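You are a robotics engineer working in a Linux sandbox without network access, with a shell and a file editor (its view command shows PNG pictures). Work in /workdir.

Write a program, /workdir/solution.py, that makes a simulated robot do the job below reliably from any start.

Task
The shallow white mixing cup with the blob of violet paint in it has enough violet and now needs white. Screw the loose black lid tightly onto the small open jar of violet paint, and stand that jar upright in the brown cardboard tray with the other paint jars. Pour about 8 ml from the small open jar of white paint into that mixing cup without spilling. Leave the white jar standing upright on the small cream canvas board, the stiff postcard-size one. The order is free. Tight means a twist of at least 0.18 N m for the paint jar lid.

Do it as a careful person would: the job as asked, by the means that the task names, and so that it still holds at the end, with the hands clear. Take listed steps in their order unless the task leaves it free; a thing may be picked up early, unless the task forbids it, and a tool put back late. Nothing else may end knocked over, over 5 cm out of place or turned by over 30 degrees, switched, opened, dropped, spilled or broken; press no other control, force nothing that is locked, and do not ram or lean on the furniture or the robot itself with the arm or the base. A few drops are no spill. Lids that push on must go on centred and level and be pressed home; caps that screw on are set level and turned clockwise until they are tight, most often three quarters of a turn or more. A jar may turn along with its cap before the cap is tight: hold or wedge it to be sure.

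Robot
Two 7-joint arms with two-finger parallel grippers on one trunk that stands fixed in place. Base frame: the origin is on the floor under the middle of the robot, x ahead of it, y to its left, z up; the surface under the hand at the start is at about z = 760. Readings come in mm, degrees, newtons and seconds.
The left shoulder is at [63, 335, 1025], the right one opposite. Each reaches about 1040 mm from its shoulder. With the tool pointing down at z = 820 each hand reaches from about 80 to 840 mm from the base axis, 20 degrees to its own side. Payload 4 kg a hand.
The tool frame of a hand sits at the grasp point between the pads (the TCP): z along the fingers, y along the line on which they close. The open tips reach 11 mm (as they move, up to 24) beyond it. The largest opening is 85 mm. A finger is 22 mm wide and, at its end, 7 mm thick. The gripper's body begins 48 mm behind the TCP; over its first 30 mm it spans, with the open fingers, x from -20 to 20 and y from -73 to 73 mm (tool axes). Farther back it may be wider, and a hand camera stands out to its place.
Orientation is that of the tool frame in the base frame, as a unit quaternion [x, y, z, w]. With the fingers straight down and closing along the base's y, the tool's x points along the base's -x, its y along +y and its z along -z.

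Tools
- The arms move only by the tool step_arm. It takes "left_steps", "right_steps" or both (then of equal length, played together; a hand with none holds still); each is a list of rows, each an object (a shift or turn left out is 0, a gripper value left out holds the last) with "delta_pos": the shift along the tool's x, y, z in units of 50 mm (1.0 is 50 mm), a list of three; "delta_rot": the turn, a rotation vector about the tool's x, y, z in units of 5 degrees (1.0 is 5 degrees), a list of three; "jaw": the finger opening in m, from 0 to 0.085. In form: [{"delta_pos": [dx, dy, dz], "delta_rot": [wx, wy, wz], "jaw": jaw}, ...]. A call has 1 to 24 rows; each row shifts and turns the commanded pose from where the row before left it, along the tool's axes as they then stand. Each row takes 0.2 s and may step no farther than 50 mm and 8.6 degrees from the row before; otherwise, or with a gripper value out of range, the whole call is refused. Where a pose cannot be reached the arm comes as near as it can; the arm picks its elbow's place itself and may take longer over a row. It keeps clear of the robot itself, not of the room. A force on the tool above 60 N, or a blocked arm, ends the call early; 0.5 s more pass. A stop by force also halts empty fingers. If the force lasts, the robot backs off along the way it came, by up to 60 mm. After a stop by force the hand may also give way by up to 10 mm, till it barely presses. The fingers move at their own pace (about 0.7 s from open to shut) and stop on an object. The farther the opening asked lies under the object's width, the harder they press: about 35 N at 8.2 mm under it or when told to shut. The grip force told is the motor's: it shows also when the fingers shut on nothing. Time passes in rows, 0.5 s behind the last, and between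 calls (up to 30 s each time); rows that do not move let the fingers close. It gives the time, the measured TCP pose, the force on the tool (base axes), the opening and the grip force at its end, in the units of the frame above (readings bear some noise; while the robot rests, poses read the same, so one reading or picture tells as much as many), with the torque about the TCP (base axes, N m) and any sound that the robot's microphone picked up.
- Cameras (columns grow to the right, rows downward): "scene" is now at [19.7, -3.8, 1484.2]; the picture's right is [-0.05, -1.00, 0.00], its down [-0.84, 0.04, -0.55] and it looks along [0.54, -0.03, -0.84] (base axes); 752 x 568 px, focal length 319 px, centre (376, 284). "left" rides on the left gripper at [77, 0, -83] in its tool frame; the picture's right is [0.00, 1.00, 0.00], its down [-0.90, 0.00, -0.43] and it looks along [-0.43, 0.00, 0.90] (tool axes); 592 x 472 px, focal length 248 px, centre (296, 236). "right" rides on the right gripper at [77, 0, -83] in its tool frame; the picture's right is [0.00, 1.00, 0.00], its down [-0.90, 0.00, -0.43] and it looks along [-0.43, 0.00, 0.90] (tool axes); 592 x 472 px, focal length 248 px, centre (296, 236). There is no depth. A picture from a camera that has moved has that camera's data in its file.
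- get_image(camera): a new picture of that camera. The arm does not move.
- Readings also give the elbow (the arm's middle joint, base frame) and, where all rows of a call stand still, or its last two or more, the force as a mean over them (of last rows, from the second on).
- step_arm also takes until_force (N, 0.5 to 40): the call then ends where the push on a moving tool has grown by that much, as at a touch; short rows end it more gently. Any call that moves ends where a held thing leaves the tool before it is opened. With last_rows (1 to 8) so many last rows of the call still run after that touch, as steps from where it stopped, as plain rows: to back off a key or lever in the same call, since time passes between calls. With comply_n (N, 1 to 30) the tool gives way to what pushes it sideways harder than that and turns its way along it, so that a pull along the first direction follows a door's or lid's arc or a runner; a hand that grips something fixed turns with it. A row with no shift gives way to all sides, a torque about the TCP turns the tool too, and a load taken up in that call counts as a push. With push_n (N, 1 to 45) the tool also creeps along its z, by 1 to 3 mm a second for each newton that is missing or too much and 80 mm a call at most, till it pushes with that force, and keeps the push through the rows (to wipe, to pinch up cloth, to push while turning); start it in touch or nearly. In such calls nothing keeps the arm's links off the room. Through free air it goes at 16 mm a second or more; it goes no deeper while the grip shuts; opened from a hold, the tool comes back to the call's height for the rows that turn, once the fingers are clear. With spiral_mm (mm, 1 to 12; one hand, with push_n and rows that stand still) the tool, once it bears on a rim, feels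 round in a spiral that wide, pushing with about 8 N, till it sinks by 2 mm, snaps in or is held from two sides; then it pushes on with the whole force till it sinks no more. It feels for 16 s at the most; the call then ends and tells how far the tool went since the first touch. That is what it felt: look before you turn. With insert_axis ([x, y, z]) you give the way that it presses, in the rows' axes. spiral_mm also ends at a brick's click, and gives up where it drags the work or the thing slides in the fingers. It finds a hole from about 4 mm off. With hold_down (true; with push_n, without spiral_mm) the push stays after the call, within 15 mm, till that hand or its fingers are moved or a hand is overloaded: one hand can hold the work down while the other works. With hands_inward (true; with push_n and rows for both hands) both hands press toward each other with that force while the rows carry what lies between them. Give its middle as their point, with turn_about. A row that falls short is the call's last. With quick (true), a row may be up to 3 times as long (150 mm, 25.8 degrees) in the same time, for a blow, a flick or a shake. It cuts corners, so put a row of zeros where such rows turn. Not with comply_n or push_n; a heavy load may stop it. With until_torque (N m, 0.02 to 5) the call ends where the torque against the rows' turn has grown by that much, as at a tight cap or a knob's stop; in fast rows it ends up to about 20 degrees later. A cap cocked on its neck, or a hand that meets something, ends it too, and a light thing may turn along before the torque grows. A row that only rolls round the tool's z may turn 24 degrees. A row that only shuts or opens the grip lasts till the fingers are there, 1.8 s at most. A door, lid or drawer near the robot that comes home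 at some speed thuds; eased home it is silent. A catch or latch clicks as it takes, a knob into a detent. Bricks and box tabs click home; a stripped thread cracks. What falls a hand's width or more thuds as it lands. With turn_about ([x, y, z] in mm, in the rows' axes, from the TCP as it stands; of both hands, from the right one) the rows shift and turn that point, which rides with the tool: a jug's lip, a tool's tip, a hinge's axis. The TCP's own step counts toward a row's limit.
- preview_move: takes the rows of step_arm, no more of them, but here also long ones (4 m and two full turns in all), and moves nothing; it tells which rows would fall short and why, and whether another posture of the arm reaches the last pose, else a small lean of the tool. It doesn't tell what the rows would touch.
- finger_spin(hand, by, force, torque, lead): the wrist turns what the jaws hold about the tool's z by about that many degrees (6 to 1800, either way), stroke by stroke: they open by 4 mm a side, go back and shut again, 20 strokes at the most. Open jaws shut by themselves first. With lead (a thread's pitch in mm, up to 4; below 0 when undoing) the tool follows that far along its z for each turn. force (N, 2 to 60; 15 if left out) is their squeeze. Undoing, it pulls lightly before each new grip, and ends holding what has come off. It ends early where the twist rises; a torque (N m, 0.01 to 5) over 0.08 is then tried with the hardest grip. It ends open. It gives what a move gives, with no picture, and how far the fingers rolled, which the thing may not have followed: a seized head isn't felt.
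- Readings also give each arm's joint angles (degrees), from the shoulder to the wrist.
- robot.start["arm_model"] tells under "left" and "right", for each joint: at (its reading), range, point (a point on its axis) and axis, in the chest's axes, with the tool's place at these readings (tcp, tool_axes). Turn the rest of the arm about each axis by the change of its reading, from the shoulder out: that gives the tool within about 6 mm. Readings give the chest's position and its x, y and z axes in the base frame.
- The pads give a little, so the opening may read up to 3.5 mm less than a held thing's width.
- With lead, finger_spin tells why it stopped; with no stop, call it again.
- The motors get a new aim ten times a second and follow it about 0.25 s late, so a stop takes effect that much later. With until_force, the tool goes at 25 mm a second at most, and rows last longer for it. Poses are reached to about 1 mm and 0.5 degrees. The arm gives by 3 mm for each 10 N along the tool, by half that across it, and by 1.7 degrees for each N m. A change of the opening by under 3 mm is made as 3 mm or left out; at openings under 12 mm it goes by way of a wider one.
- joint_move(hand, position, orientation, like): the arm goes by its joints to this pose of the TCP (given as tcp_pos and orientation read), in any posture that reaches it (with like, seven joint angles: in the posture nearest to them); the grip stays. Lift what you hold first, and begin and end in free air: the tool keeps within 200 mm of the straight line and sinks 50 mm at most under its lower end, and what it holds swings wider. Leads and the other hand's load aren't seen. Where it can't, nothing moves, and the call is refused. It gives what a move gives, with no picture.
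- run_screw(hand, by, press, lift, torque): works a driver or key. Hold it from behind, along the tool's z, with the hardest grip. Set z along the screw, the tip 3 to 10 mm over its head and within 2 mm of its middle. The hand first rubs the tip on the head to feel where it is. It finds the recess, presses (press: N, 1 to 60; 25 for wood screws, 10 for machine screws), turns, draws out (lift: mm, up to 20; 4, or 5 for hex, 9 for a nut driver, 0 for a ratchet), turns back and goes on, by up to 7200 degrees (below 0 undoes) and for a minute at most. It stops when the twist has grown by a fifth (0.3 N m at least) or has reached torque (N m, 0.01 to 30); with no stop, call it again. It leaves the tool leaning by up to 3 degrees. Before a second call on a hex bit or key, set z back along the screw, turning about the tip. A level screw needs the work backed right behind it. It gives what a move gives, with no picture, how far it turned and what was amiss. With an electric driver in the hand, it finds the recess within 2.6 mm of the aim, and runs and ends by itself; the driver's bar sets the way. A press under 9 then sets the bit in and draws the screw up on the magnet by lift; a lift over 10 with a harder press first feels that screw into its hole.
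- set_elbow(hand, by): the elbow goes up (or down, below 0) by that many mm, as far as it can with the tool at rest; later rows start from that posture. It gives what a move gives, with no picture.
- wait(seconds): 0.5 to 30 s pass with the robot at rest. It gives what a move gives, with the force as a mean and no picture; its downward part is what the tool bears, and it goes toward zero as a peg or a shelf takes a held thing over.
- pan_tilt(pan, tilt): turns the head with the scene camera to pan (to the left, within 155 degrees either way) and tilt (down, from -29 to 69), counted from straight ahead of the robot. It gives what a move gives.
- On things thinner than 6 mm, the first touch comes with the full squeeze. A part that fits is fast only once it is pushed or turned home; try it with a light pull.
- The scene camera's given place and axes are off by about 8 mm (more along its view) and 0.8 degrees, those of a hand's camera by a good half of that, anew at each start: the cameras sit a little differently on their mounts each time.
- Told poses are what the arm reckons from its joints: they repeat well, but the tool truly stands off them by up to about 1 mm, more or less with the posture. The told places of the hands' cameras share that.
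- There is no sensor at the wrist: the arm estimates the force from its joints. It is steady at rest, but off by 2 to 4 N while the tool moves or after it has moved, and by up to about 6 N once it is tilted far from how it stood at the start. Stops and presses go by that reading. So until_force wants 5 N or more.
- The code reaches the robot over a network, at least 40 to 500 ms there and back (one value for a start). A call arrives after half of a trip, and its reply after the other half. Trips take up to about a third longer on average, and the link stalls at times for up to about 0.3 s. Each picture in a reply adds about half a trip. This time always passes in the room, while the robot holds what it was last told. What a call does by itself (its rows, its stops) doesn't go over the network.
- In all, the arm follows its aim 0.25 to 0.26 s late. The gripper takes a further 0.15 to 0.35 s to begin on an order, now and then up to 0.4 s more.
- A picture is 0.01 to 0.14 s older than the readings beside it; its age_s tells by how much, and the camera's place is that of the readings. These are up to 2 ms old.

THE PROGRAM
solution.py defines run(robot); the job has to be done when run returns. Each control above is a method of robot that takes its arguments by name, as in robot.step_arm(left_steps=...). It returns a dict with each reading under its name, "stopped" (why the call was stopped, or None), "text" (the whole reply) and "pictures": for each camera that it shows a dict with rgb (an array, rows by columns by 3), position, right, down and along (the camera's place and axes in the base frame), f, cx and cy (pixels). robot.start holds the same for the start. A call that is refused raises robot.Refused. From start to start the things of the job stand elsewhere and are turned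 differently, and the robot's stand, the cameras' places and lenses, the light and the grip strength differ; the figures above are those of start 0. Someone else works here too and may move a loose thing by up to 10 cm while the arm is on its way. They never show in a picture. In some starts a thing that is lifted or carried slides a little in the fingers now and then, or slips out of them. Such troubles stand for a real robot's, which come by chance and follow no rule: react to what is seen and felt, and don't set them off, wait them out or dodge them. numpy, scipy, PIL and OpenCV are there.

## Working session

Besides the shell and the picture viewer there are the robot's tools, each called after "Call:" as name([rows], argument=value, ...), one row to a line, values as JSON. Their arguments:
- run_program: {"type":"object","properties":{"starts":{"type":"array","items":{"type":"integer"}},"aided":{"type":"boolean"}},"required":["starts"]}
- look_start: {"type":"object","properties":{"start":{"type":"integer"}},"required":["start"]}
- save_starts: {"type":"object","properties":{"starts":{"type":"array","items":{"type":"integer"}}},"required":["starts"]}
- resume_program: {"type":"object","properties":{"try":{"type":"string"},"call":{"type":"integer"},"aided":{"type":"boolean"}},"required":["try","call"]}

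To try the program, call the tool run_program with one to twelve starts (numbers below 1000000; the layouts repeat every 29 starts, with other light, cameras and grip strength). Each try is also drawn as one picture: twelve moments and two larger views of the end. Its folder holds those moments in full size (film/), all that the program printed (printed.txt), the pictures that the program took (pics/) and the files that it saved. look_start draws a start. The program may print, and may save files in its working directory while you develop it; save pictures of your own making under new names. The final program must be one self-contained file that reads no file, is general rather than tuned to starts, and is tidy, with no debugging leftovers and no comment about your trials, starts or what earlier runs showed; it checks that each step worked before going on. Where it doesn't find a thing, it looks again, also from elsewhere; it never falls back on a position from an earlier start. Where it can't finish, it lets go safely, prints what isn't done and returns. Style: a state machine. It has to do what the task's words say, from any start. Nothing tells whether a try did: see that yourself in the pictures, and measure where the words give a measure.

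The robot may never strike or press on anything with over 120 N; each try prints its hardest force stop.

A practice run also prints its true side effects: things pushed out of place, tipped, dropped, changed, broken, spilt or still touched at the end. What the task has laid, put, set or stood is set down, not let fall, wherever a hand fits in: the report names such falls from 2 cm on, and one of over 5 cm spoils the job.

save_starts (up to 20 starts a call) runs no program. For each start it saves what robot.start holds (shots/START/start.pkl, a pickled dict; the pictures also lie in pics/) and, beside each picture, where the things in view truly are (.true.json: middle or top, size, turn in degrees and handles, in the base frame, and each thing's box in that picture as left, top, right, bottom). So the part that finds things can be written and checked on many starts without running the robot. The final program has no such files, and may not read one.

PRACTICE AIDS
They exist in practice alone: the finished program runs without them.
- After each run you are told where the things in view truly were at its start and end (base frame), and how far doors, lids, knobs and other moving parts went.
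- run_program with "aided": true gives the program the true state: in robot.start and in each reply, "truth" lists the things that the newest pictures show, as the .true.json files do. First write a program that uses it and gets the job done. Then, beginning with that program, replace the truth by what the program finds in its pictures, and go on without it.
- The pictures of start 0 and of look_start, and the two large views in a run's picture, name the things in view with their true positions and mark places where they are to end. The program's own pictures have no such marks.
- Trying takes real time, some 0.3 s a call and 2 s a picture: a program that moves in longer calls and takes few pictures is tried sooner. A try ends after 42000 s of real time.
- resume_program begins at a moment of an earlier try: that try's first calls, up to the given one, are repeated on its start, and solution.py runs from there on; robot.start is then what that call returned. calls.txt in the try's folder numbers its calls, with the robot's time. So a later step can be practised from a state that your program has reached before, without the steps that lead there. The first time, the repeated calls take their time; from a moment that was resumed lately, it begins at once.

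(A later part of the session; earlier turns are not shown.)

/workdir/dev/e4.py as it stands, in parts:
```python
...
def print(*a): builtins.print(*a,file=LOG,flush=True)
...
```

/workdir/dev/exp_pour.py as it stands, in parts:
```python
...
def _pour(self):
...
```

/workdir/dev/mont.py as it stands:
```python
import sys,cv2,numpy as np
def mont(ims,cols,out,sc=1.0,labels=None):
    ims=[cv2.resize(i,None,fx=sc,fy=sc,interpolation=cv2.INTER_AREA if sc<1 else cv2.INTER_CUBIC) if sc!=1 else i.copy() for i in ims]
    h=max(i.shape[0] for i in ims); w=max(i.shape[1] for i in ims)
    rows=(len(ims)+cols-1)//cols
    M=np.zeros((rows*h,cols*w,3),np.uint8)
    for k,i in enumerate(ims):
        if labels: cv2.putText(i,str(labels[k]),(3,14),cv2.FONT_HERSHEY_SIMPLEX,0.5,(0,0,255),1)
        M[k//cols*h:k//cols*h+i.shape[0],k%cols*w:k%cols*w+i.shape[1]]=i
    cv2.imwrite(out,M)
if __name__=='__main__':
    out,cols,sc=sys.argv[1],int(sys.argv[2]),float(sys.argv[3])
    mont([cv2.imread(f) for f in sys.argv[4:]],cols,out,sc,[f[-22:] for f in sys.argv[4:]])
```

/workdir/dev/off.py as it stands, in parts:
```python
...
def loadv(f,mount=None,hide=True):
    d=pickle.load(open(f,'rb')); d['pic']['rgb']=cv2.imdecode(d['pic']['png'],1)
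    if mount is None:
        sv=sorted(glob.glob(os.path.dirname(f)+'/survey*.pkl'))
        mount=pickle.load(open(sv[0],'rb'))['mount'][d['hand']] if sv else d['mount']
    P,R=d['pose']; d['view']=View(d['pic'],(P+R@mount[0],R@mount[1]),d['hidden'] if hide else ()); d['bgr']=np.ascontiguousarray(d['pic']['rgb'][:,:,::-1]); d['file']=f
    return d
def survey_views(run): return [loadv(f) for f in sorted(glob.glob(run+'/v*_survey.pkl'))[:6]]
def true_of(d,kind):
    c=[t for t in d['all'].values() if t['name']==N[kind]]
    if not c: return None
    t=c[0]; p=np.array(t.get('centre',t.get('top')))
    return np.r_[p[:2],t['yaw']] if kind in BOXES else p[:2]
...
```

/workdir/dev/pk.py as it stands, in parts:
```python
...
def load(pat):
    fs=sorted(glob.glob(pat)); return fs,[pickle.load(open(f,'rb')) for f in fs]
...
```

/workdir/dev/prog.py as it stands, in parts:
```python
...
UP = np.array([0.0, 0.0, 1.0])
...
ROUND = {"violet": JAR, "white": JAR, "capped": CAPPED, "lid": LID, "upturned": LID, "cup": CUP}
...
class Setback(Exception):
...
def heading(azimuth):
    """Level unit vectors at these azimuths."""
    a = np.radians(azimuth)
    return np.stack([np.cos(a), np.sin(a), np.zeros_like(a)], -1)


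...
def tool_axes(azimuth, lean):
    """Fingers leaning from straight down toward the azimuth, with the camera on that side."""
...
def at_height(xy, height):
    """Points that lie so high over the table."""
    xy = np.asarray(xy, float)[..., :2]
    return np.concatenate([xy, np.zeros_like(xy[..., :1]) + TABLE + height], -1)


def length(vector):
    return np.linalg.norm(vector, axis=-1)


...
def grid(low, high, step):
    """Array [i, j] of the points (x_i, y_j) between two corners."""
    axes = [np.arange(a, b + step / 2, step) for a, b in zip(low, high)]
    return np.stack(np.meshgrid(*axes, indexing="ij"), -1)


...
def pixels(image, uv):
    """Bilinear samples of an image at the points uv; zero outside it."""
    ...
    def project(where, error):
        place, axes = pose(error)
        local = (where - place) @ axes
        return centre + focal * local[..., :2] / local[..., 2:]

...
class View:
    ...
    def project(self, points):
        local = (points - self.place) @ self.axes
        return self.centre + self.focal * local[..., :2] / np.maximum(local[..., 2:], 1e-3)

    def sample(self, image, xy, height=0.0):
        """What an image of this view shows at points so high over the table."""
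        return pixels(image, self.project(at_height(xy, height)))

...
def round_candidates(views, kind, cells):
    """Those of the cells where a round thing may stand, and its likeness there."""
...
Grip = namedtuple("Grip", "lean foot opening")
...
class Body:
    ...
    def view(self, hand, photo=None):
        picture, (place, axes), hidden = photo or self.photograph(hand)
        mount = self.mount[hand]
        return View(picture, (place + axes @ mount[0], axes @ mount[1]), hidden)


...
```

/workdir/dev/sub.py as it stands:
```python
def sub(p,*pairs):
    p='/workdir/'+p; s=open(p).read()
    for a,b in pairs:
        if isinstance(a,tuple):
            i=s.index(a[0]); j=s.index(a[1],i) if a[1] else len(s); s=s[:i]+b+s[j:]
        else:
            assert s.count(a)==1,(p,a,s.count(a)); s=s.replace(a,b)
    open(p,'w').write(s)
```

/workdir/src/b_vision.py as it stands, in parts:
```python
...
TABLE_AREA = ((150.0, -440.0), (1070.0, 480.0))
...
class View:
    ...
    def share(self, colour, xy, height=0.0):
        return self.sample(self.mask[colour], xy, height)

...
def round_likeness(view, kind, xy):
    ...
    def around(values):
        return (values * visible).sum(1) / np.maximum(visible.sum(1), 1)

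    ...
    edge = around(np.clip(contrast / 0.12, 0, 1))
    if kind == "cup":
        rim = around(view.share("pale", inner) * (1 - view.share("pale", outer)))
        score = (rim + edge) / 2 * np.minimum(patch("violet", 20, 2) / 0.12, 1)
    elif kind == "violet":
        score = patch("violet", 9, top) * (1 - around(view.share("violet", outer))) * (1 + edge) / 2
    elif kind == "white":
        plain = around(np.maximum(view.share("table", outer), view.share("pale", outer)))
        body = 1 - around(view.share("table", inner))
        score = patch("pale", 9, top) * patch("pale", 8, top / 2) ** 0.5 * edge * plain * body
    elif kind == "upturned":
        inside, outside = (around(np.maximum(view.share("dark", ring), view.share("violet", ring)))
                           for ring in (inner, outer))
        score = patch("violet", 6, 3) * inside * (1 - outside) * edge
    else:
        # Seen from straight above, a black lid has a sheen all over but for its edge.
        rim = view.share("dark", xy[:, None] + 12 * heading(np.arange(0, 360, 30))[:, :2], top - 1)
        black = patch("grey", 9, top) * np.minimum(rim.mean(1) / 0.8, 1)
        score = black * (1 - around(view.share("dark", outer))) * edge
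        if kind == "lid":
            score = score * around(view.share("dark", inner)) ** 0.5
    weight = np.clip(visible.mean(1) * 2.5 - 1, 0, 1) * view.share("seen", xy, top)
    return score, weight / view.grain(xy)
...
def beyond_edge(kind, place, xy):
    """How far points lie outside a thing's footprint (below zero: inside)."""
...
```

View /tmp/a.png

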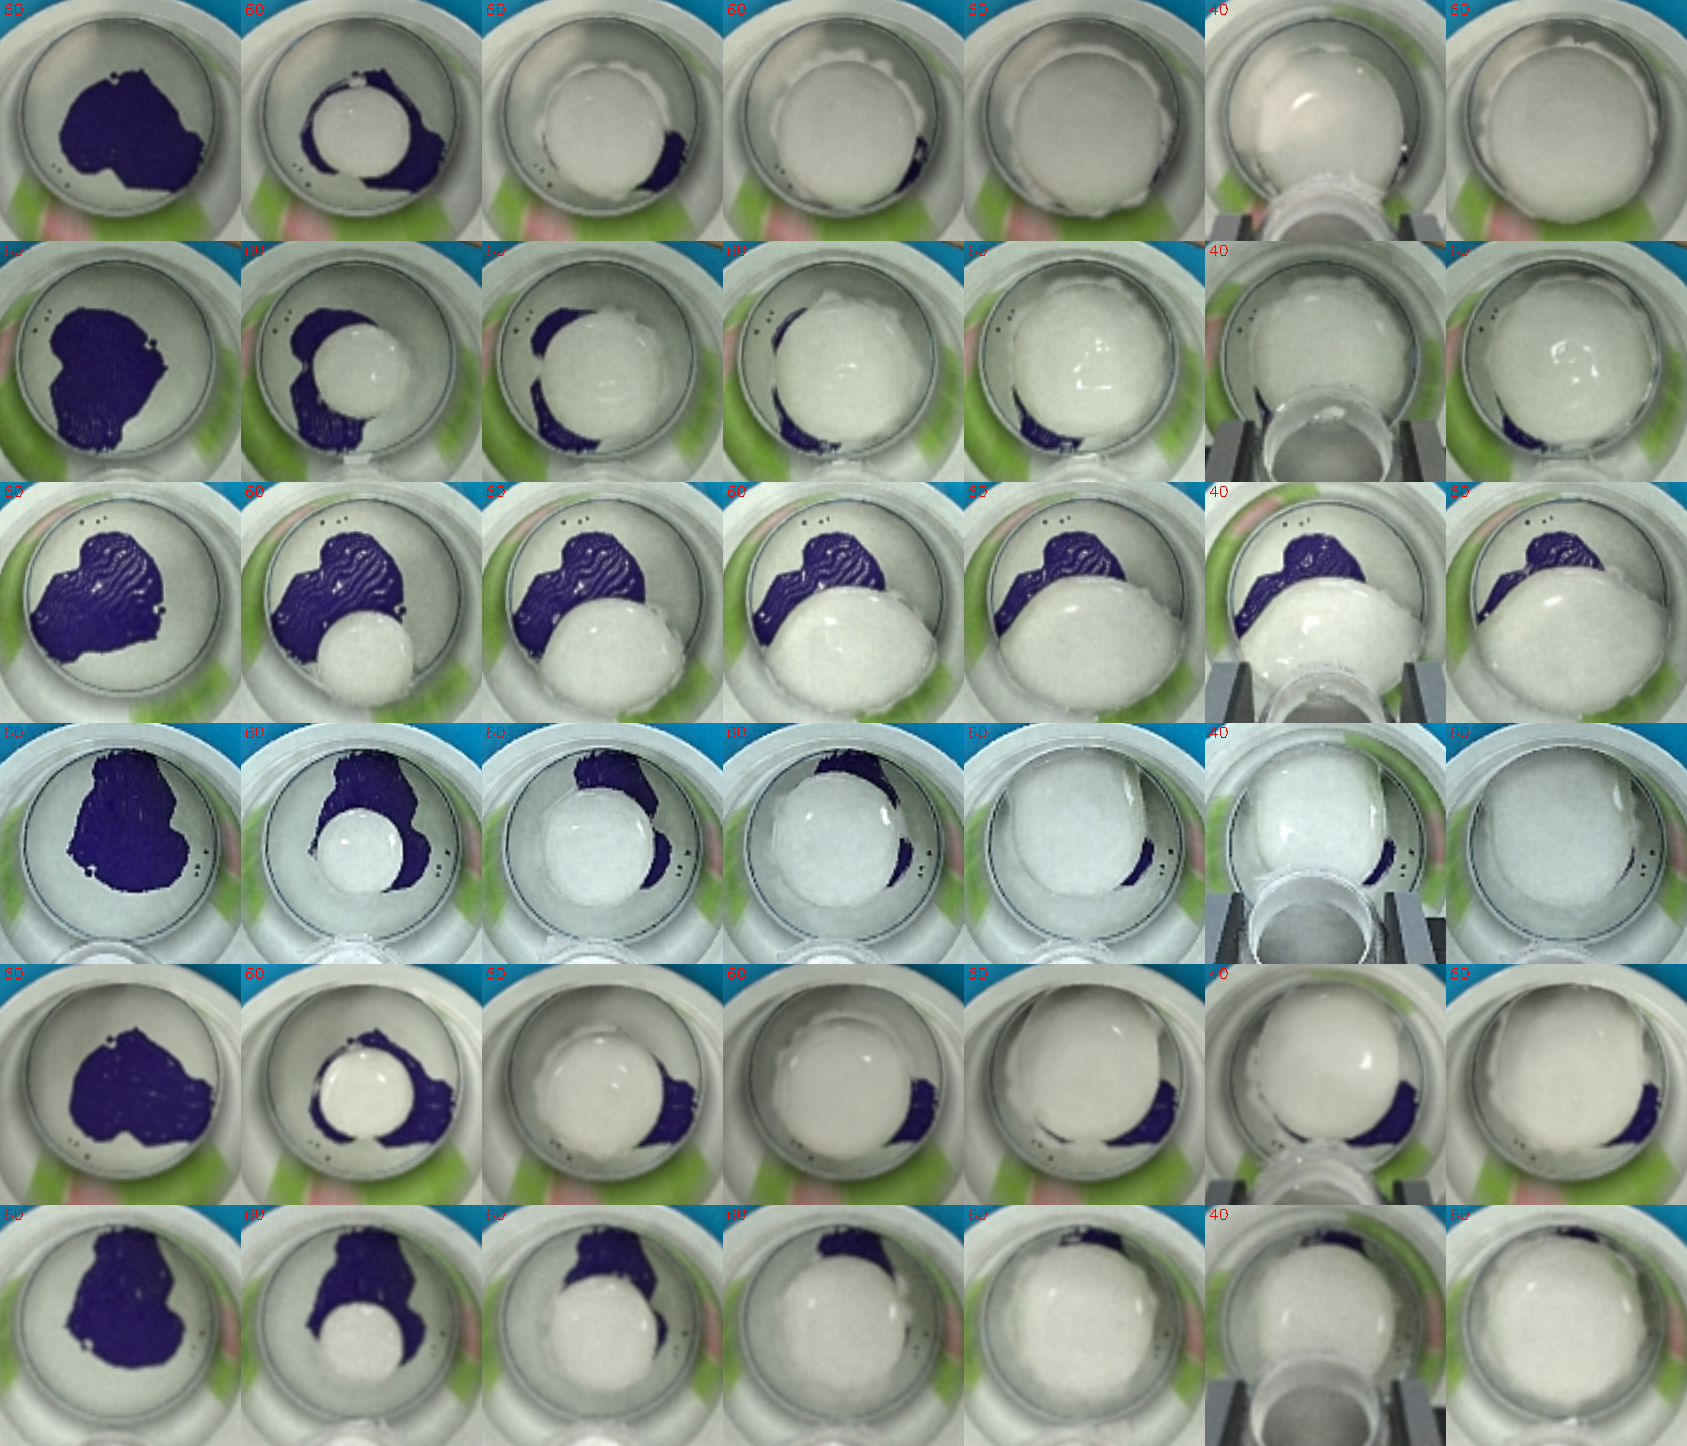

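```bash
cd /workdir && cat > /tmp/pool.py <<'E'
def pool_radius(view, cup):
    """Radius of the round pool of white paint on the cup's floor; 0 if there is none."""
    light = np.log(view.rgb[..., 1] + 0.02)
    rays = heading(np.arange(0.0, 360.0, 7.5))[:, :2]
    best = np.r_[cup[:2], 14.0]
    for reach, step in ((11.0, 1.0), (1.0, 0.25)):
        axes = [np.arange(-reach, reach + 0.1, step) + middle for middle in best]
        circles = np.stack(np.meshgrid(*axes), -1).reshape(-1, 1, 3)
        inner, outer = (circles[..., :2] + (circles[..., 2:] + side) * rays for side in (-0.8, 0.8))
        drop = view.sample(light, inner, POOL_HEIGHT) - view.sample(light, outer, POOL_HEIGHT)
        floor = length(outer - cup[:2]) < 27
        score = (np.tanh(drop / 0.05) * floor + 0.3*np.tanh(drop/0.8)*floor).mean(1)
        best = circles[score.argmax(), 0]
    return best, score.max()
POOL_HEIGHT=3.5
E
cat > /tmp/t.py <<'E'
exec(open('/workdir/dev/off.py').read()); exec(open('/tmp/pool.py').read())
rows=[]
for s in (1,3,4,8,17,19,21,23,24,26,27,28):
    run=f'runs/013_start{s}'; fs=sorted(glob.glob(run+'/v*_pour.pkl')); ims=[]; out=[]
    for k in (-13,-12,-10,-8,-6,-4):
        d=loadv(fs[k]); v=d['view']; cup=d['known']['cup']; az=d['stance'][3]
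        g=grid((-33,-33),(33,33),0.4); a=heading(np.array([az+180,az-90]))[:,:2]; xy=cup+g@a
        im=pixels(d['bgr'],v.project(at_height(xy,3.5))).copy()
        c,sc=pool_radius(v,cup); loc=(c[:2]-cup)@a.T
        for t in np.arange(0,360,15): 
            p=(loc+c[2]*heading(t)[:2]+33)/.4; im[int(round(np.clip(p[0],0,165))),int(round(np.clip(p[1],0,165)))]=(0,0,255)
        out.append('%.1f(%.2f|%d,%d)'%(c[2],sc,-loc[0],loc[1])); ims.append(im)
    print(s,*out); rows.append(np.hstack(ims))
cv2.imwrite('/tmp/a.png',np.hstack([np.vstack(rows[:6]),np.vstack(rows[6:])]))
E
time python3 /tmp/t.py
```

```text
1 2.8(0.89|-9,-3) 13.5(1.14|-3,0) 17.0(0.91|-4,0) 22.2(0.97|-1,0) 20.8(0.90|-3,1) 22.8(0.95|-3,0)
3 2.8(0.85|0,2) 14.2(1.14|-2,0) 19.0(1.06|-4,0) 21.2(1.02|-3,1) 23.8(1.01|2,0) 23.0(0.98|0,0)
4 3.2(0.77|-2,6) 13.8(1.20|-1,0) 17.0(1.02|-1,0) 21.0(1.01|0,2) 23.0(1.05|1,1) 23.0(0.93|0,0)
8 2.0(1.20|4,-6) 2.0(1.20|4,-6) 2.0(1.21|4,-6) 2.8(0.95|10,5) 6.0(0.72|2,-4) 6.2(0.73|5,-3)
17 25.2(0.76|0,0) 13.5(1.07|0,0) 18.8(0.91|-1,-1) 21.0(1.00|0,1) 22.5(0.96|0,-1) 22.2(0.94|2,0)
19 24.8(0.72|1,0) 12.5(1.11|0,0) 17.2(1.04|-2,0) 18.2(0.89|-1,0) 20.5(0.89|-2,0) 23.5(0.86|0,2)
21 4.0(0.85|10,3) 12.8(1.18|-1,0) 17.0(1.08|0,0) 19.5(1.07|1,-1) 20.0(1.05|5,0) 21.2(0.99|3,0)
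23 26.0(0.89|0,0) 13.8(1.11|-3,0) 17.5(1.06|0,0) 19.8(1.00|0,0) 22.2(0.96|2,-2) 23.0(0.96|1,1)
24 3.0(0.84|-3,7) 14.0(1.23|-2,1) 17.5(1.04|-3,0) 19.2(1.03|-2,0) 21.0(0.97|4,2) 21.8(0.97|3,2)
26 26.0(0.73|0,0) 13.5(1.12|-1,-1) 17.2(1.03|-2,0) 22.0(1.03|-1,-1) 23.0(1.04|0,1) 22.8(0.99|-1,0)
27 2.0(1.05|-8,3) 13.2(1.18|-2,0) 17.0(1.02|-1,0) 21.2(1.00|2,-1) 21.2(1.01|0,0) 22.2(1.01|-1,0)
28 2.0(1.14|9,5) 12.2(1.11|-4,0) 16.2(1.02|-1,0) 18.8(0.93|1,0) 22.5(1.01|2,-1) 24.0(0.97|0,-1)
real	0m10.604s
user	0m9.848s
sys	0m1.186s
```

View /tmp/a.png

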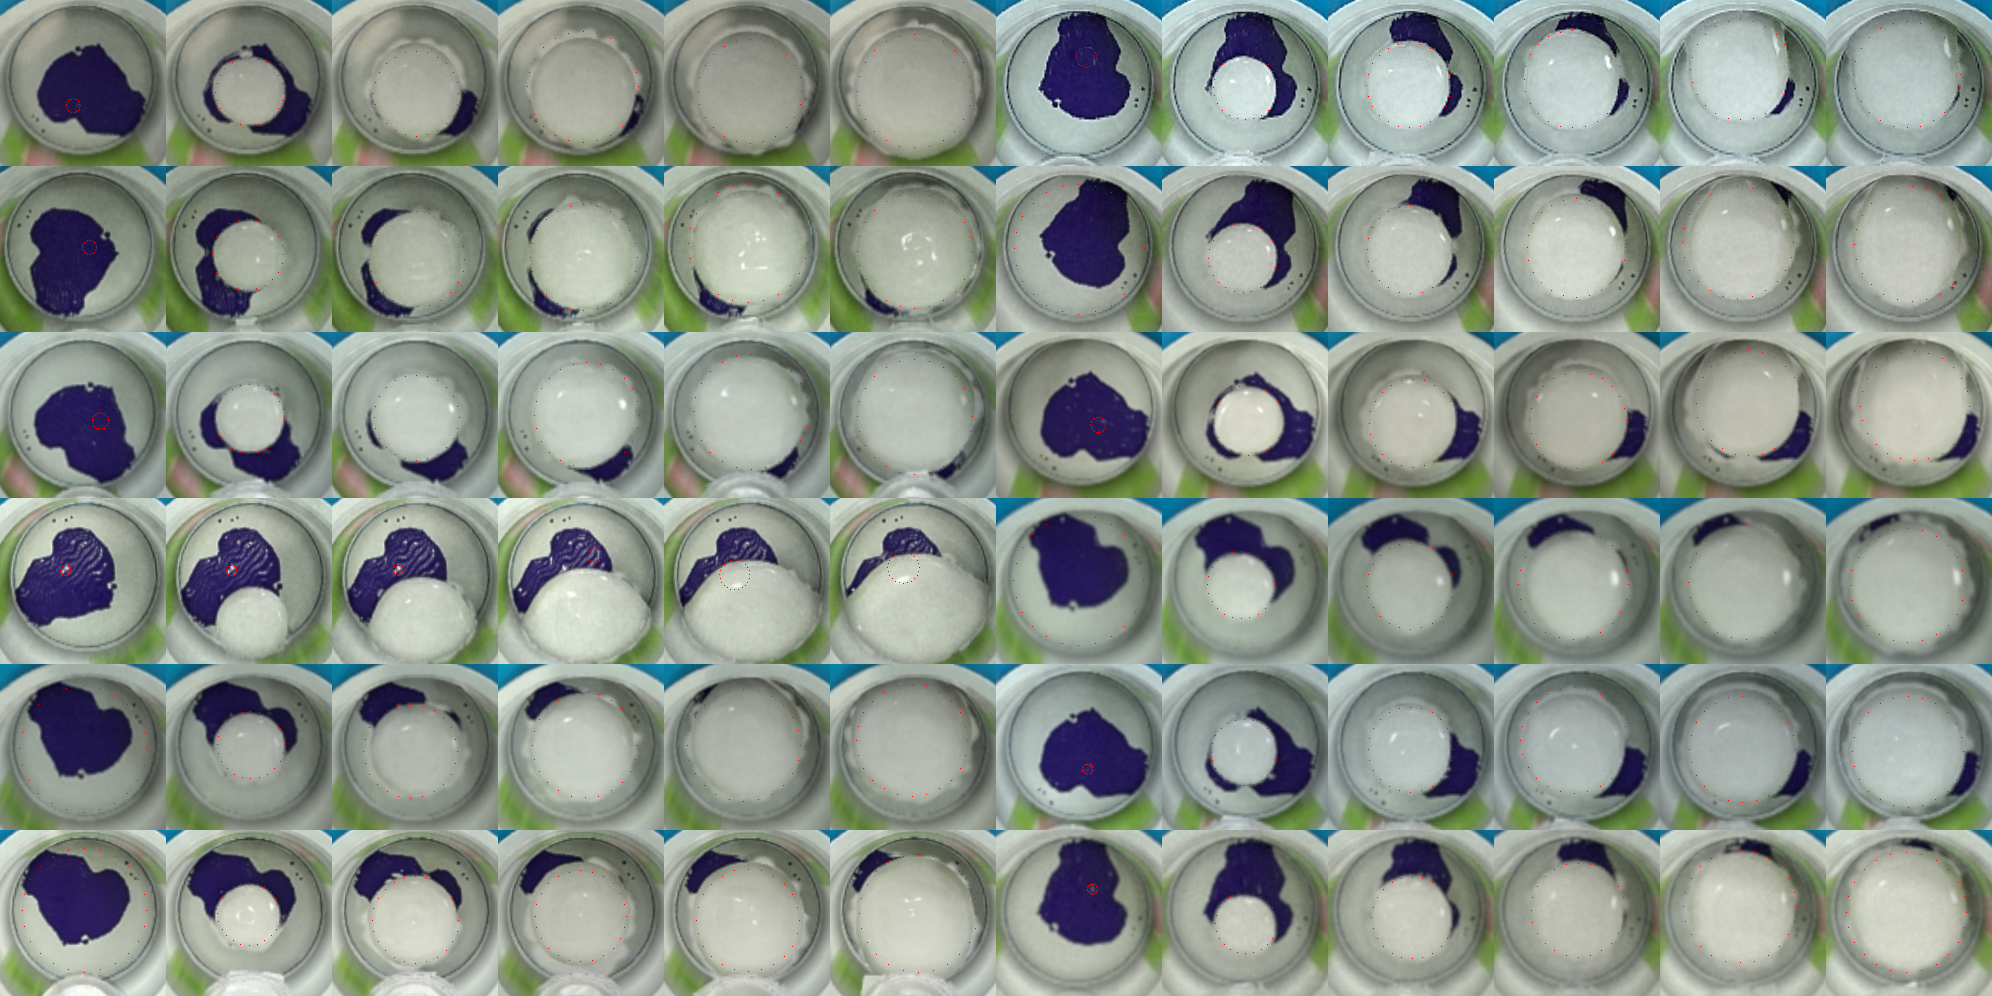

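```bash
cd /workdir && cat > /tmp/t.py <<'E'
exec(open('/workdir/dev/off.py').read())
ims=[]
def one(f):
    d=loadv(f); v=d['view']; g=Grip(*d['grip']); P,R=d['pose']; kind=d['holds'][d['hand']]
    up=R@(UP@tool_axes(0.0,g.lean)); foot=P+R@g.foot; r,h=ROUND[kind][-1]
    u=v.project(foot+h*up).astype(int); x0,y0=u[0]-80,min(u[1]-70,472-190)
    im=cv2.resize(d['bgr'][y0:y0+190,x0:x0+160],None,fx=1.6,fy=1.6,interpolation=cv2.INTER_CUBIC)
    ring=foot+h*up+ (heading(np.arange(0,360,20.))@tool_axes(0.0,g.lean)*r)@R.T
    for p in v.project(ring): cv2.circle(im,tuple(((p-(x0,y0)+.5)*1.6).astype(int).tolist()),1,(0,0,255),-1)
    cv2.putText(im,f.split('/')[1][:3]+f.split('start')[1][:7]+' %d'%g.lean,(3,14),0,.45,(0,0,255),1); ims.append(im)
for run,ks in (('013_start8',(0,1)),('014_start4',(0,-1)),('014_start28',(-1,)),('013_start1',(0,1)),('013_start3',(0,1)),('013_start26',(0,1)),('013_start28',(0,1)),('013_start27',(0,))):
    fs=sorted(glob.glob('runs/'+run+'/v*_pour.pkl'))
    for k in ks: one(fs[k])
for run in ('012_start17','012_start19','012_start22','012_start25','012_start0','012_start2','012_start20'):
    one(sorted(glob.glob('runs/'+run+'/v*_stow_capped.pkl'))[0])
cv2.imwrite('/tmp/a.png',np.vstack([np.hstack(ims[k:k+7]) for k in (0,7,14)]))
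E
python3 /tmp/t.py
```

```text
Traceback (most recent call last):
  File "/tmp/t.py", line 15, in <module>
    one(sorted(glob.glob('runs/'+run+'/v*_stow_capped.pkl'))[0])
        ~~~~~~~~~~~~~~~~~~~~~~~~~~~~~~~~~~~~~~~~~~~~~~~~~~~~^^^
IndexError: list index out of range
```

View /tmp/a.png

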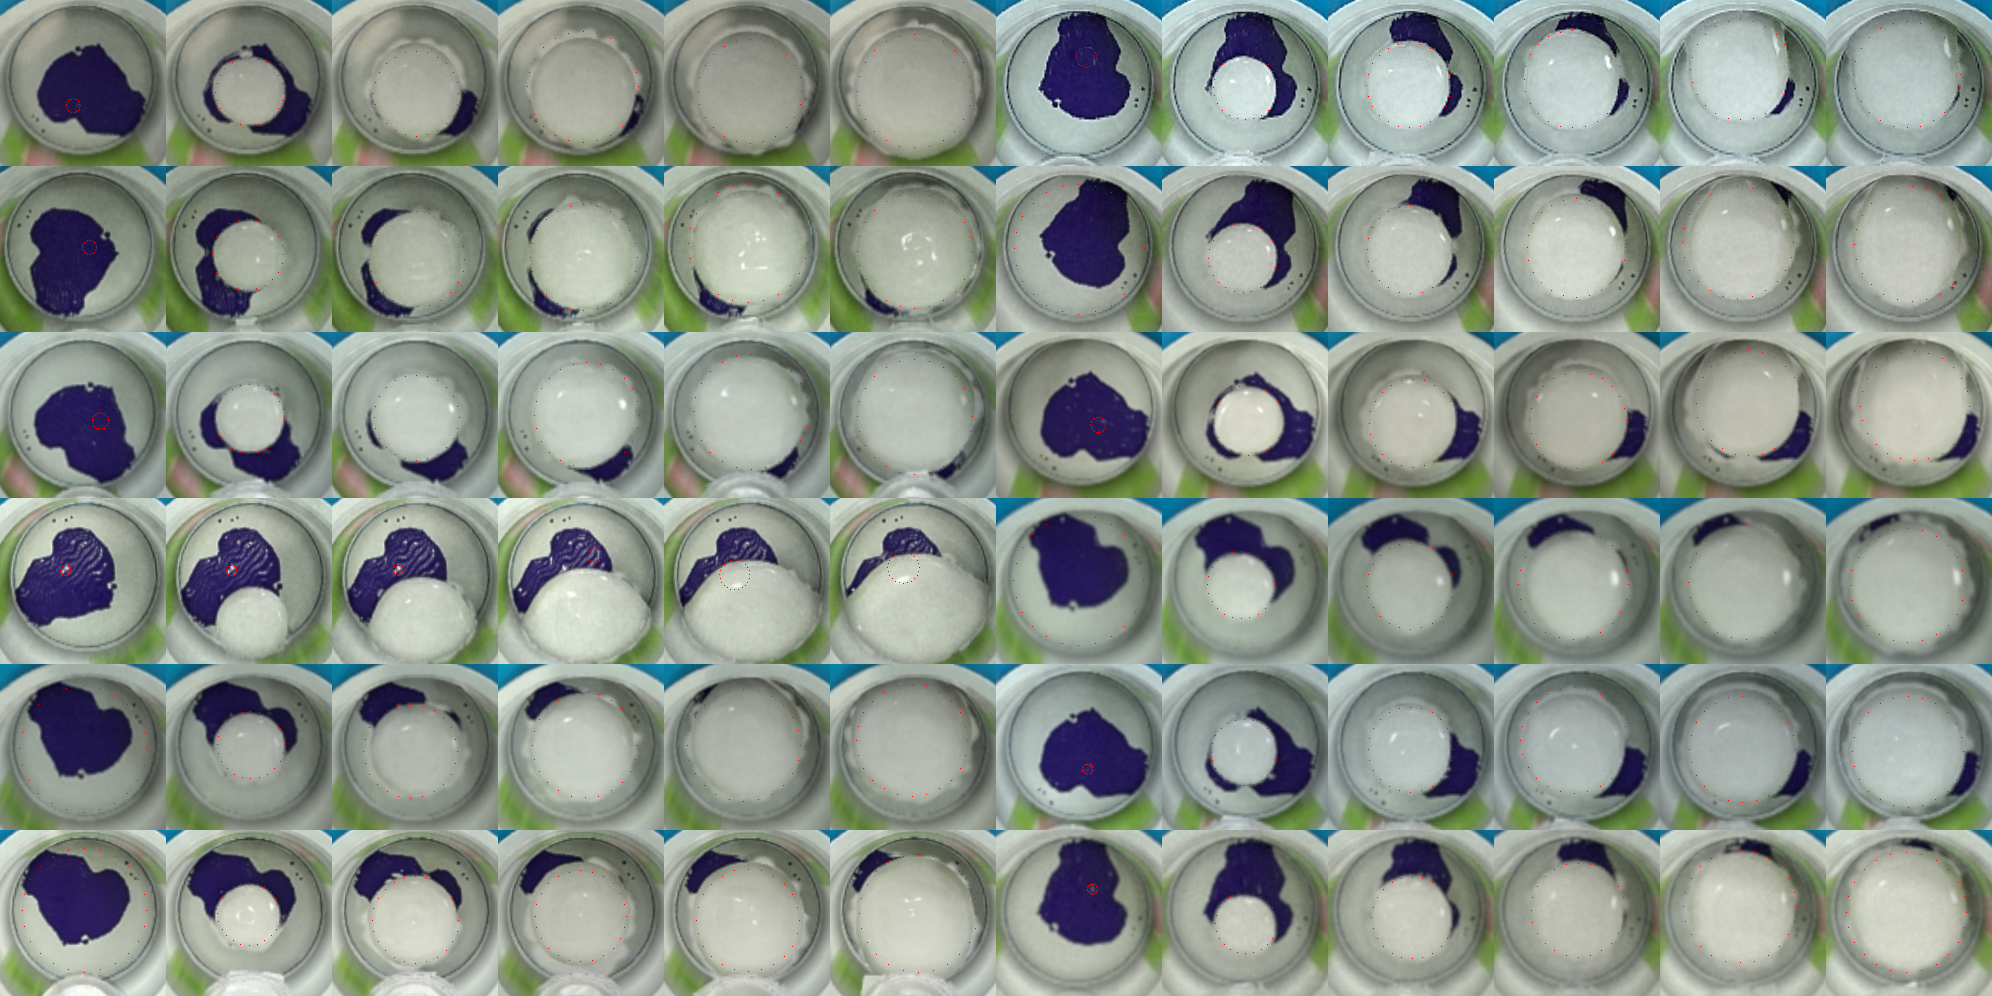

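```bash
cd /workdir && sed -i "s/^for run in ('012_start17.*/for f in sorted(glob.glob('runs\/012*\/v*_stow_capped.pkl')):/; s/^    one(sorted(glob.glob('runs\/'+run+'\/v\*_stow.*/    if any(pickle.load(open(f,'rb'))['holds'].values()): one(f)/" /tmp/t.py && python3 /tmp/t.py && echo ok
```

```text
ok
```

View /tmp/a.png

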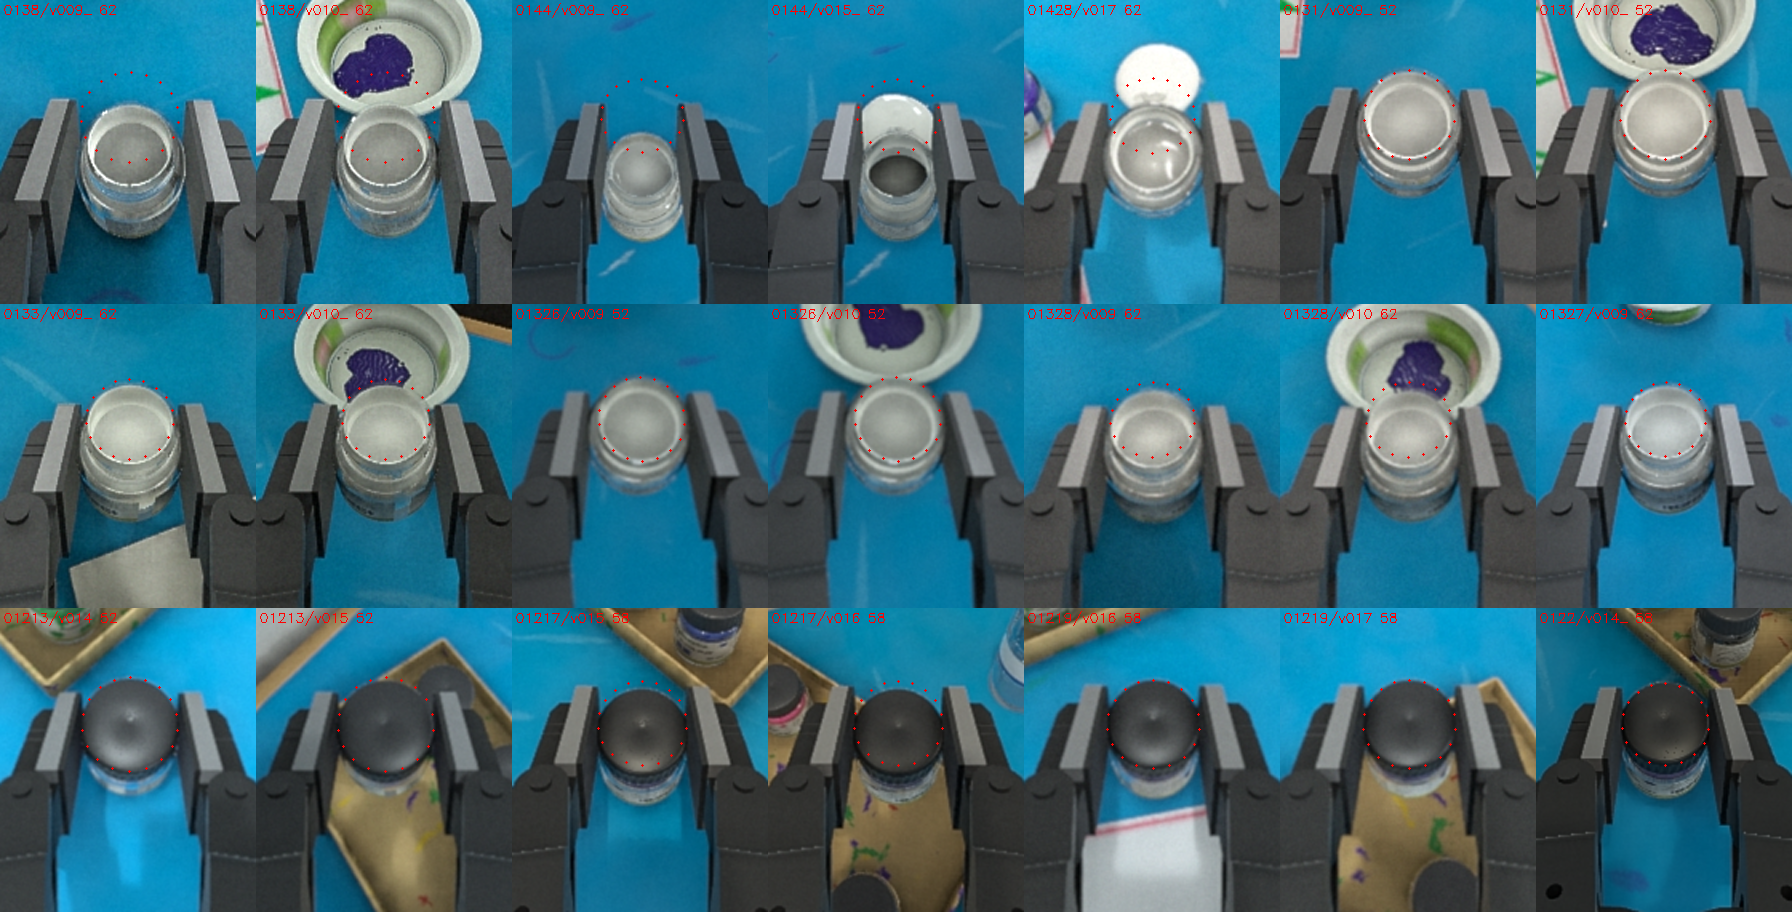

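```bash
cd /workdir && cat > dev/slips.py <<'E'
import re,sys,glob,numpy as np
for f in sorted(sum([glob.glob(f'runs/{r}_*/log.txt') for r in sys.argv[1:]],[])):
    prev=None;n=0;state=''
    for l in open(f):
        if l.startswith('STATE'): state=l.split()[1]
        if 'SETBACK' in l and 'slipped' in l: print(f.split('/')[1],state,'call',n,'OUT',last[:70]); prev=None;n=0
        if not l.startswith('   .'): continue
        last=re.sub(r' step_','',l[5:])
        m=re.search(r'HELD (\w+) \[(.*?)\] (\S+)',l)
        if not m:
            if ' wait ' not in l and state not in('take_lid','seat_lid'): prev=None;n=0
            continue
        d=np.array(eval(m[2])); n+=1
        if prev is None or prev[0]!=m[1]: prev=(m[1],np.zeros(3)); n=1
        if 4<np.linalg.norm(d-prev[1])<200: print(f.split('/')[1],state,'call',n,m[1],prev[1],d,m[3],last[:70])
        prev=(m[1],d)
E
python3 dev/slips.py 010 011 012 013 014 | cut -c1-190
```

```text
011_start2 take_lid call 0 OUT 107.6 l 13  [599.7, 190.4, 146.3, 119.9, -0.1] w 0.0 30.1 F [-0.5, 0.3
012_start0 take_lid call 1 lid [0. 0. 0.] [  61.    -4.1 -144.5] 7 167.4 l 13  [600.9, 241.4, 145.8, 19.6, 0.6] w 0.0 28.4 F [0.4, 1.0, -
012_start0 take_lid call 1 OUT 167.4 l 13  [600.9, 241.4, 145.8, 19.6, 0.6] w 0.0 28.4 F [0.4, 1.0, -
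012_start0 stow_capped call 2 capped [ 2.6  0.9 -0.5] [-32. -30. -15.] 0 480.6 r 11  [606.0, -33.9, 15.0, 1.9, 58.0] w 0.0 25.5 F [1.0, -0.9, 0
012_start0 stow_capped call 2 OUT 480.6 r 11  [606.0, -33.9, 15.0, 1.9, 58.0] w 0.0 25.5 F [1.0, -0.9, 0
012_start22 stow_capped call 1 capped [0. 0. 0.] [ -0.7   1.6 -35.8] 0 332.6 r 3  [644.7, 67.8, 35.8, 60.0, 58.0] w 0.0 24.4 F [-2.7, 1.5, 0.
012_start22 stow_capped call 1 OUT 332.6 r 3  [644.7, 67.8, 35.8, 60.0, 58.0] w 0.0 24.4 F [-2.7, 1.5, 0.
013_start8 pour call 2 white [-0.2 -1.5  0.5] [ -0.3  -1.9 -15.1] 0 108.2 l 2  [436.9, 167.7, 15.1, 269.9, 62.2] w 31.2 14.7 F [1.5, 1.6, 
014_start4 pour call 1 white [0. 0. 0.] [ -2.6   0.1 -29.6] 1 94.2 l 5  [268.6, 158.8, 54.6, 240.0, 62.2] w 24.3 26.5 F [-0.8, 0.3, 
```

```bash
cd /workdir && cat > /tmp/t.py <<'E'
exec(open('/workdir/dev/off.py').read())
ims=[]
for s in (1,3,4,17,19,21,23,24,26,27,28):
    run=f'runs/013_start{s}'; fs=sorted(glob.glob(run+'/v*_pour.pkl'))
    d=loadv(fs[-8]); v=d['view']; cup=d['known']['cup']; az=d['stance'][3]
    g=grid((-29,-29),(29,29),0.25); a=heading(np.array([az+180,az-90]))[:,:2]; xy=cup+g@a
    L=np.log(v.rgb.sum(2)+0.03); im=v.sample(L,xy,3.5); m=np.median(im[90:140,90:140])
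    hp=v.sample(cv2.GaussianBlur(L,(0,0),.7)-cv2.GaussianBlur(L,(0,0),3),xy,3.5)
    ims.append(np.vstack([np.clip(170+(im-m)*500,0,255),np.clip(128+hp*3000,0,255)]).astype(np.uint8))
ims.append(ims[0]*0)
cv2.imwrite('/tmp/a.png',np.vstack([np.hstack(ims[:6]),np.hstack(ims[6:])]))
E
python3 /tmp/t.py && echo ok
```

```text
ok
```

View /tmp/a.png

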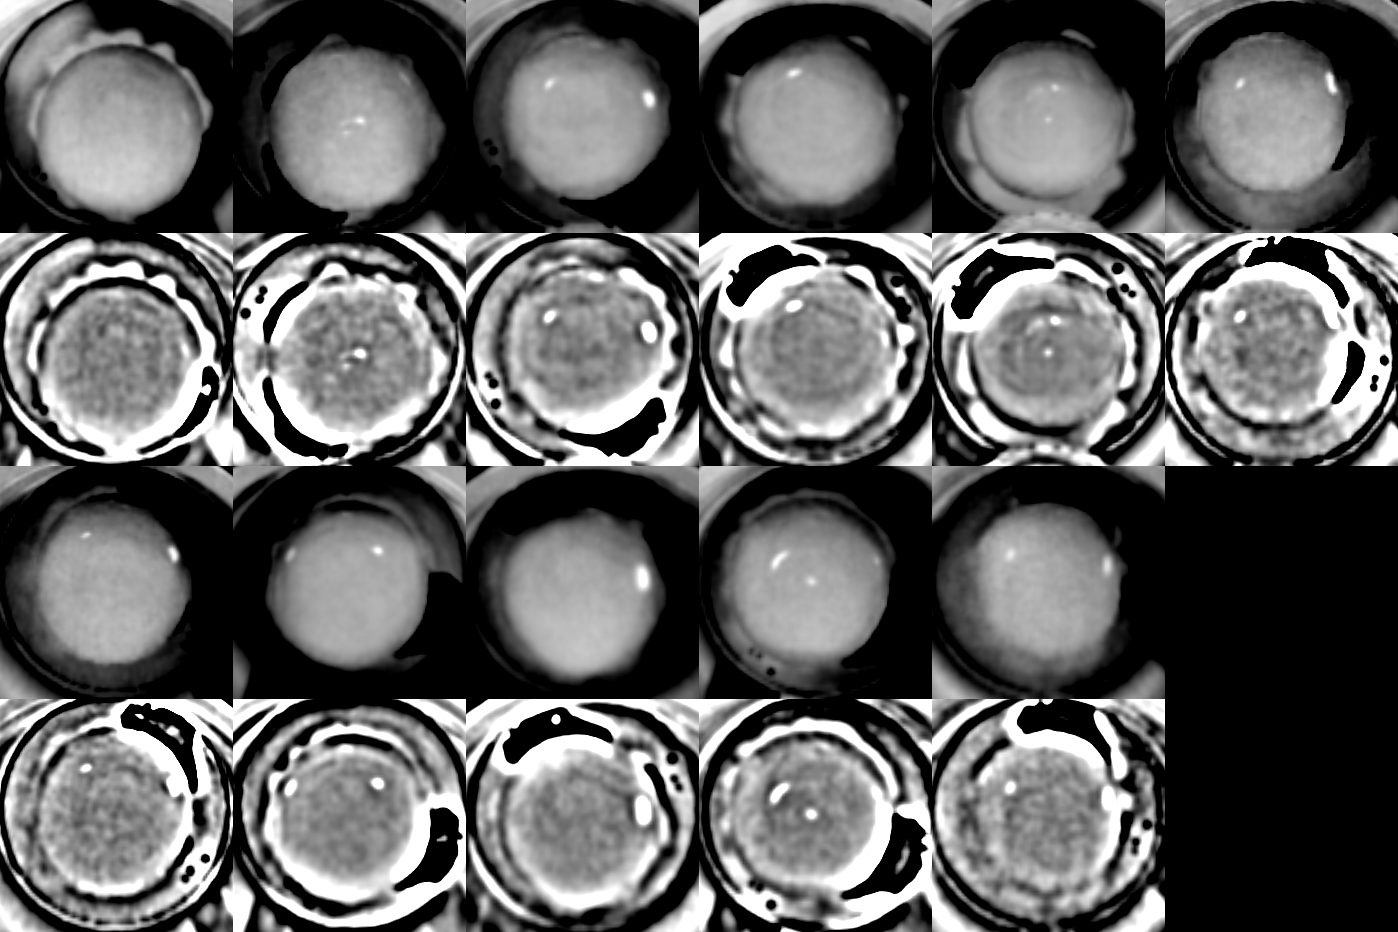

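```bash
cd /workdir && cat > /tmp/t.py <<'E'
exec(open('/workdir/dev/off.py').read())
ims=[]
for run in sorted(glob.glob('runs/01[012]_*')):
    fs=sorted(glob.glob(run+'/v*_place_white.pkl'))
    if not fs: continue
    d=loadv(fs[-1]); v=d['view']
    if any(d['holds'].values()): continue
    p=true_of(d,'white'); cells=grid(p-40,p+40,3.).reshape(-1,2); c,l=round_candidates([v],'white',cells)
    print(run,np.round(l.max(),2),np.round(c[l.argmax()]-p,1),'far',np.round(l[length(c-p)>15].max(),2),'known',np.round(d['known']['white']-p,1), 'off board centre',np.round(p-true_of(d,'board')[:2]))
    u=v.project(at_height(p,20)).astype(int); ims.append(cv2.resize(cv2.getRectSubPix(d['bgr'],(120,120),tuple(map(float,u))),(240,240)))
ims=ims[:14]+[ims[0]*0]*(14-len(ims))
cv2.imwrite('/tmp/a.png',np.vstack([np.hstack(ims[:7]),np.hstack(ims[7:])]))
E
python3 /tmp/t.py && echo ok
```

```text
runs/012_start0 0.36 [35.  2.] far 0.36 known [-1.6 -0.1] off board centre [2. 0.]
runs/012_start17 0.4 [-1.  5.] far 0.33 known [-0.6  1.3] off board centre [ 2. -1.]
runs/012_start19 0.38 [ 32. -10.] far 0.38 known [ 0.2 -0.1] off board centre [ 2. -2.]
runs/012_start2 0.37 [-34.  41.] far 0.37 known [ 0.5 -0.2] off board centre [-3.  2.]
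runs/012_start20 0.33 [-7. -4.] far 0.32 known [-1.7 -2.2] off board centre [0. 1.]
runs/012_start22 0.37 [41. 29.] far 0.37 known [ 0.9 -1.2] off board centre [0. 3.]
runs/012_start25 0.34 [-16.  35.] far 0.34 known [-0.7 -0.6] off board centre [2. 0.]
ok
```

View /tmp/a.png

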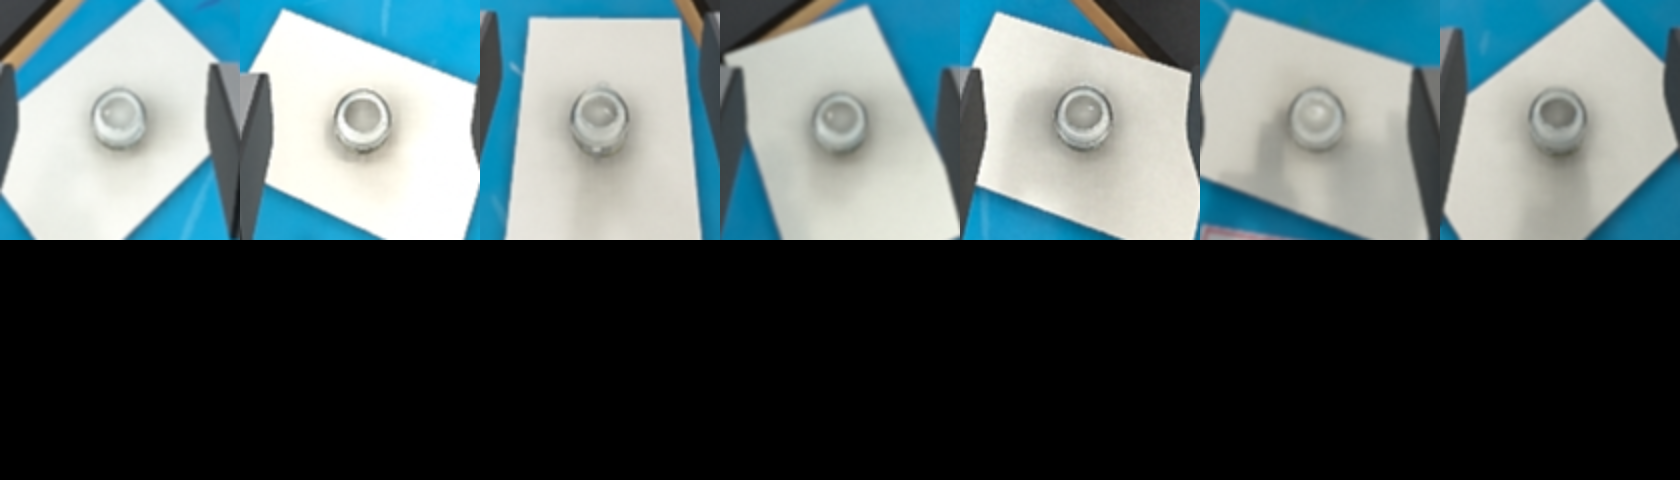

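```bash
cd /workdir && python3 - <<'E'
exec(open('/workdir/dev/sub.py').read())
sub('src/b_vision.py',("""        body = 1 - around(view.share("table", inner))
""","""        body = 1 - around(view.share("table", inner))
        # On a pale ground, the glass shows only as a grey ring.
        light = view.tone[..., 3]
        ring = np.minimum(view.sample(light, points), view.sample(light, (points + inner) / 2))
        greyer = (view.sample(light, outer + gap * normals) - ring) * view.share("pale", outer)
        edge = around(np.clip(np.maximum(contrast / 0.12, greyer / 0.03), 0, 1)) ** 1.5
"""))
E
cat > /tmp/t2.py <<'E'
exec(open('/workdir/dev/off.py').read())
res=[]
for run in sorted(glob.glob('runs/01[0234]_*')):
    vs=survey_views(run)
    if len(vs)<6: continue
    d=vs[-1]; p=true_of(d,'white'); views=[x['view'] for x in vs]
    sv=pickle.load(open(run+'/survey1.pkl','rb')); known={k:v for k,v in sv['known'].items() if k in('tray','cup','violet')}
    cells=grid(*TABLE_AREA,4.).reshape(-1,2)
    for k,pl in known.items(): cells=cells[beyond_edge(k,pl,cells)>8]
    c,l=round_candidates(views,'white',cells); near=length(c-p)<12; k=np.where(near,0,l).argmax()
    res.append((round(l[near].max(),2),round(l[k],2),c[k].astype(int).tolist(),run[5:]))
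    if len(res)>=int(sys.argv[1]): break
print('lowest true',sorted(res)[:5]); print('highest false',sorted(res,key=lambda r:-r[1])[:5])
E
python3 /tmp/t.py; time python3 /tmp/t2.py 24
```

```text
runs/012_start0 0.86 [-4.  2.] far 0.29 known [-1.6 -0.1] off board centre [2. 0.]
runs/012_start17 0.9 [ 2. -1.] far 0.35 known [-0.6  1.3] off board centre [ 2. -1.]
runs/012_start19 0.76 [-1.  2.] far 0.39 known [ 0.2 -0.1] off board centre [ 2. -2.]
runs/012_start2 0.81 [ 2. -4.] far 0.4 known [ 0.5 -0.2] off board centre [-3.  2.]
runs/012_start20 0.78 [-4. -1.] far 0.39 known [-1.7 -2.2] off board centre [0. 1.]
runs/012_start22 0.73 [ 2. -4.] far 0.4 known [ 0.9 -1.2] off board centre [0. 3.]
runs/012_start25 0.96 [ 2. -1.] far 0.44 known [-0.7 -0.6] off board centre [2. 0.]
lowest true [(np.float64(0.55), np.float64(0.46), [886, 256], '010_start3'), (np.float64(0.83), np.float64(0.58), [546, -332], '012_start2'), (np.float64(0.85), np.float64(0.47), [582, -360], '010_start4'), (np.float64(0.85), np.float64(0.52), [622, -348], '012_start17'), (np.float64(0.85), np.float64(0.53), [546, -332], '010_start12')]
highest false [(np.float64(0.88), np.float64(0.76), [530, -360], '013_start21'), (np.float64(0.93), np.float64(0.73), [774, -436], '012_start22'), (np.float64(0.91), np.float64(0.7), [530, -368], '010_start16'), (np.float64(0.87), np.float64(0.64), [546, -332], '010_start15'), (np.float64(0.92), np.float64(0.63), [534, -372], '010_start6')]
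real	1m2.762s
user	0m59.631s
sys	0m4.097s
```

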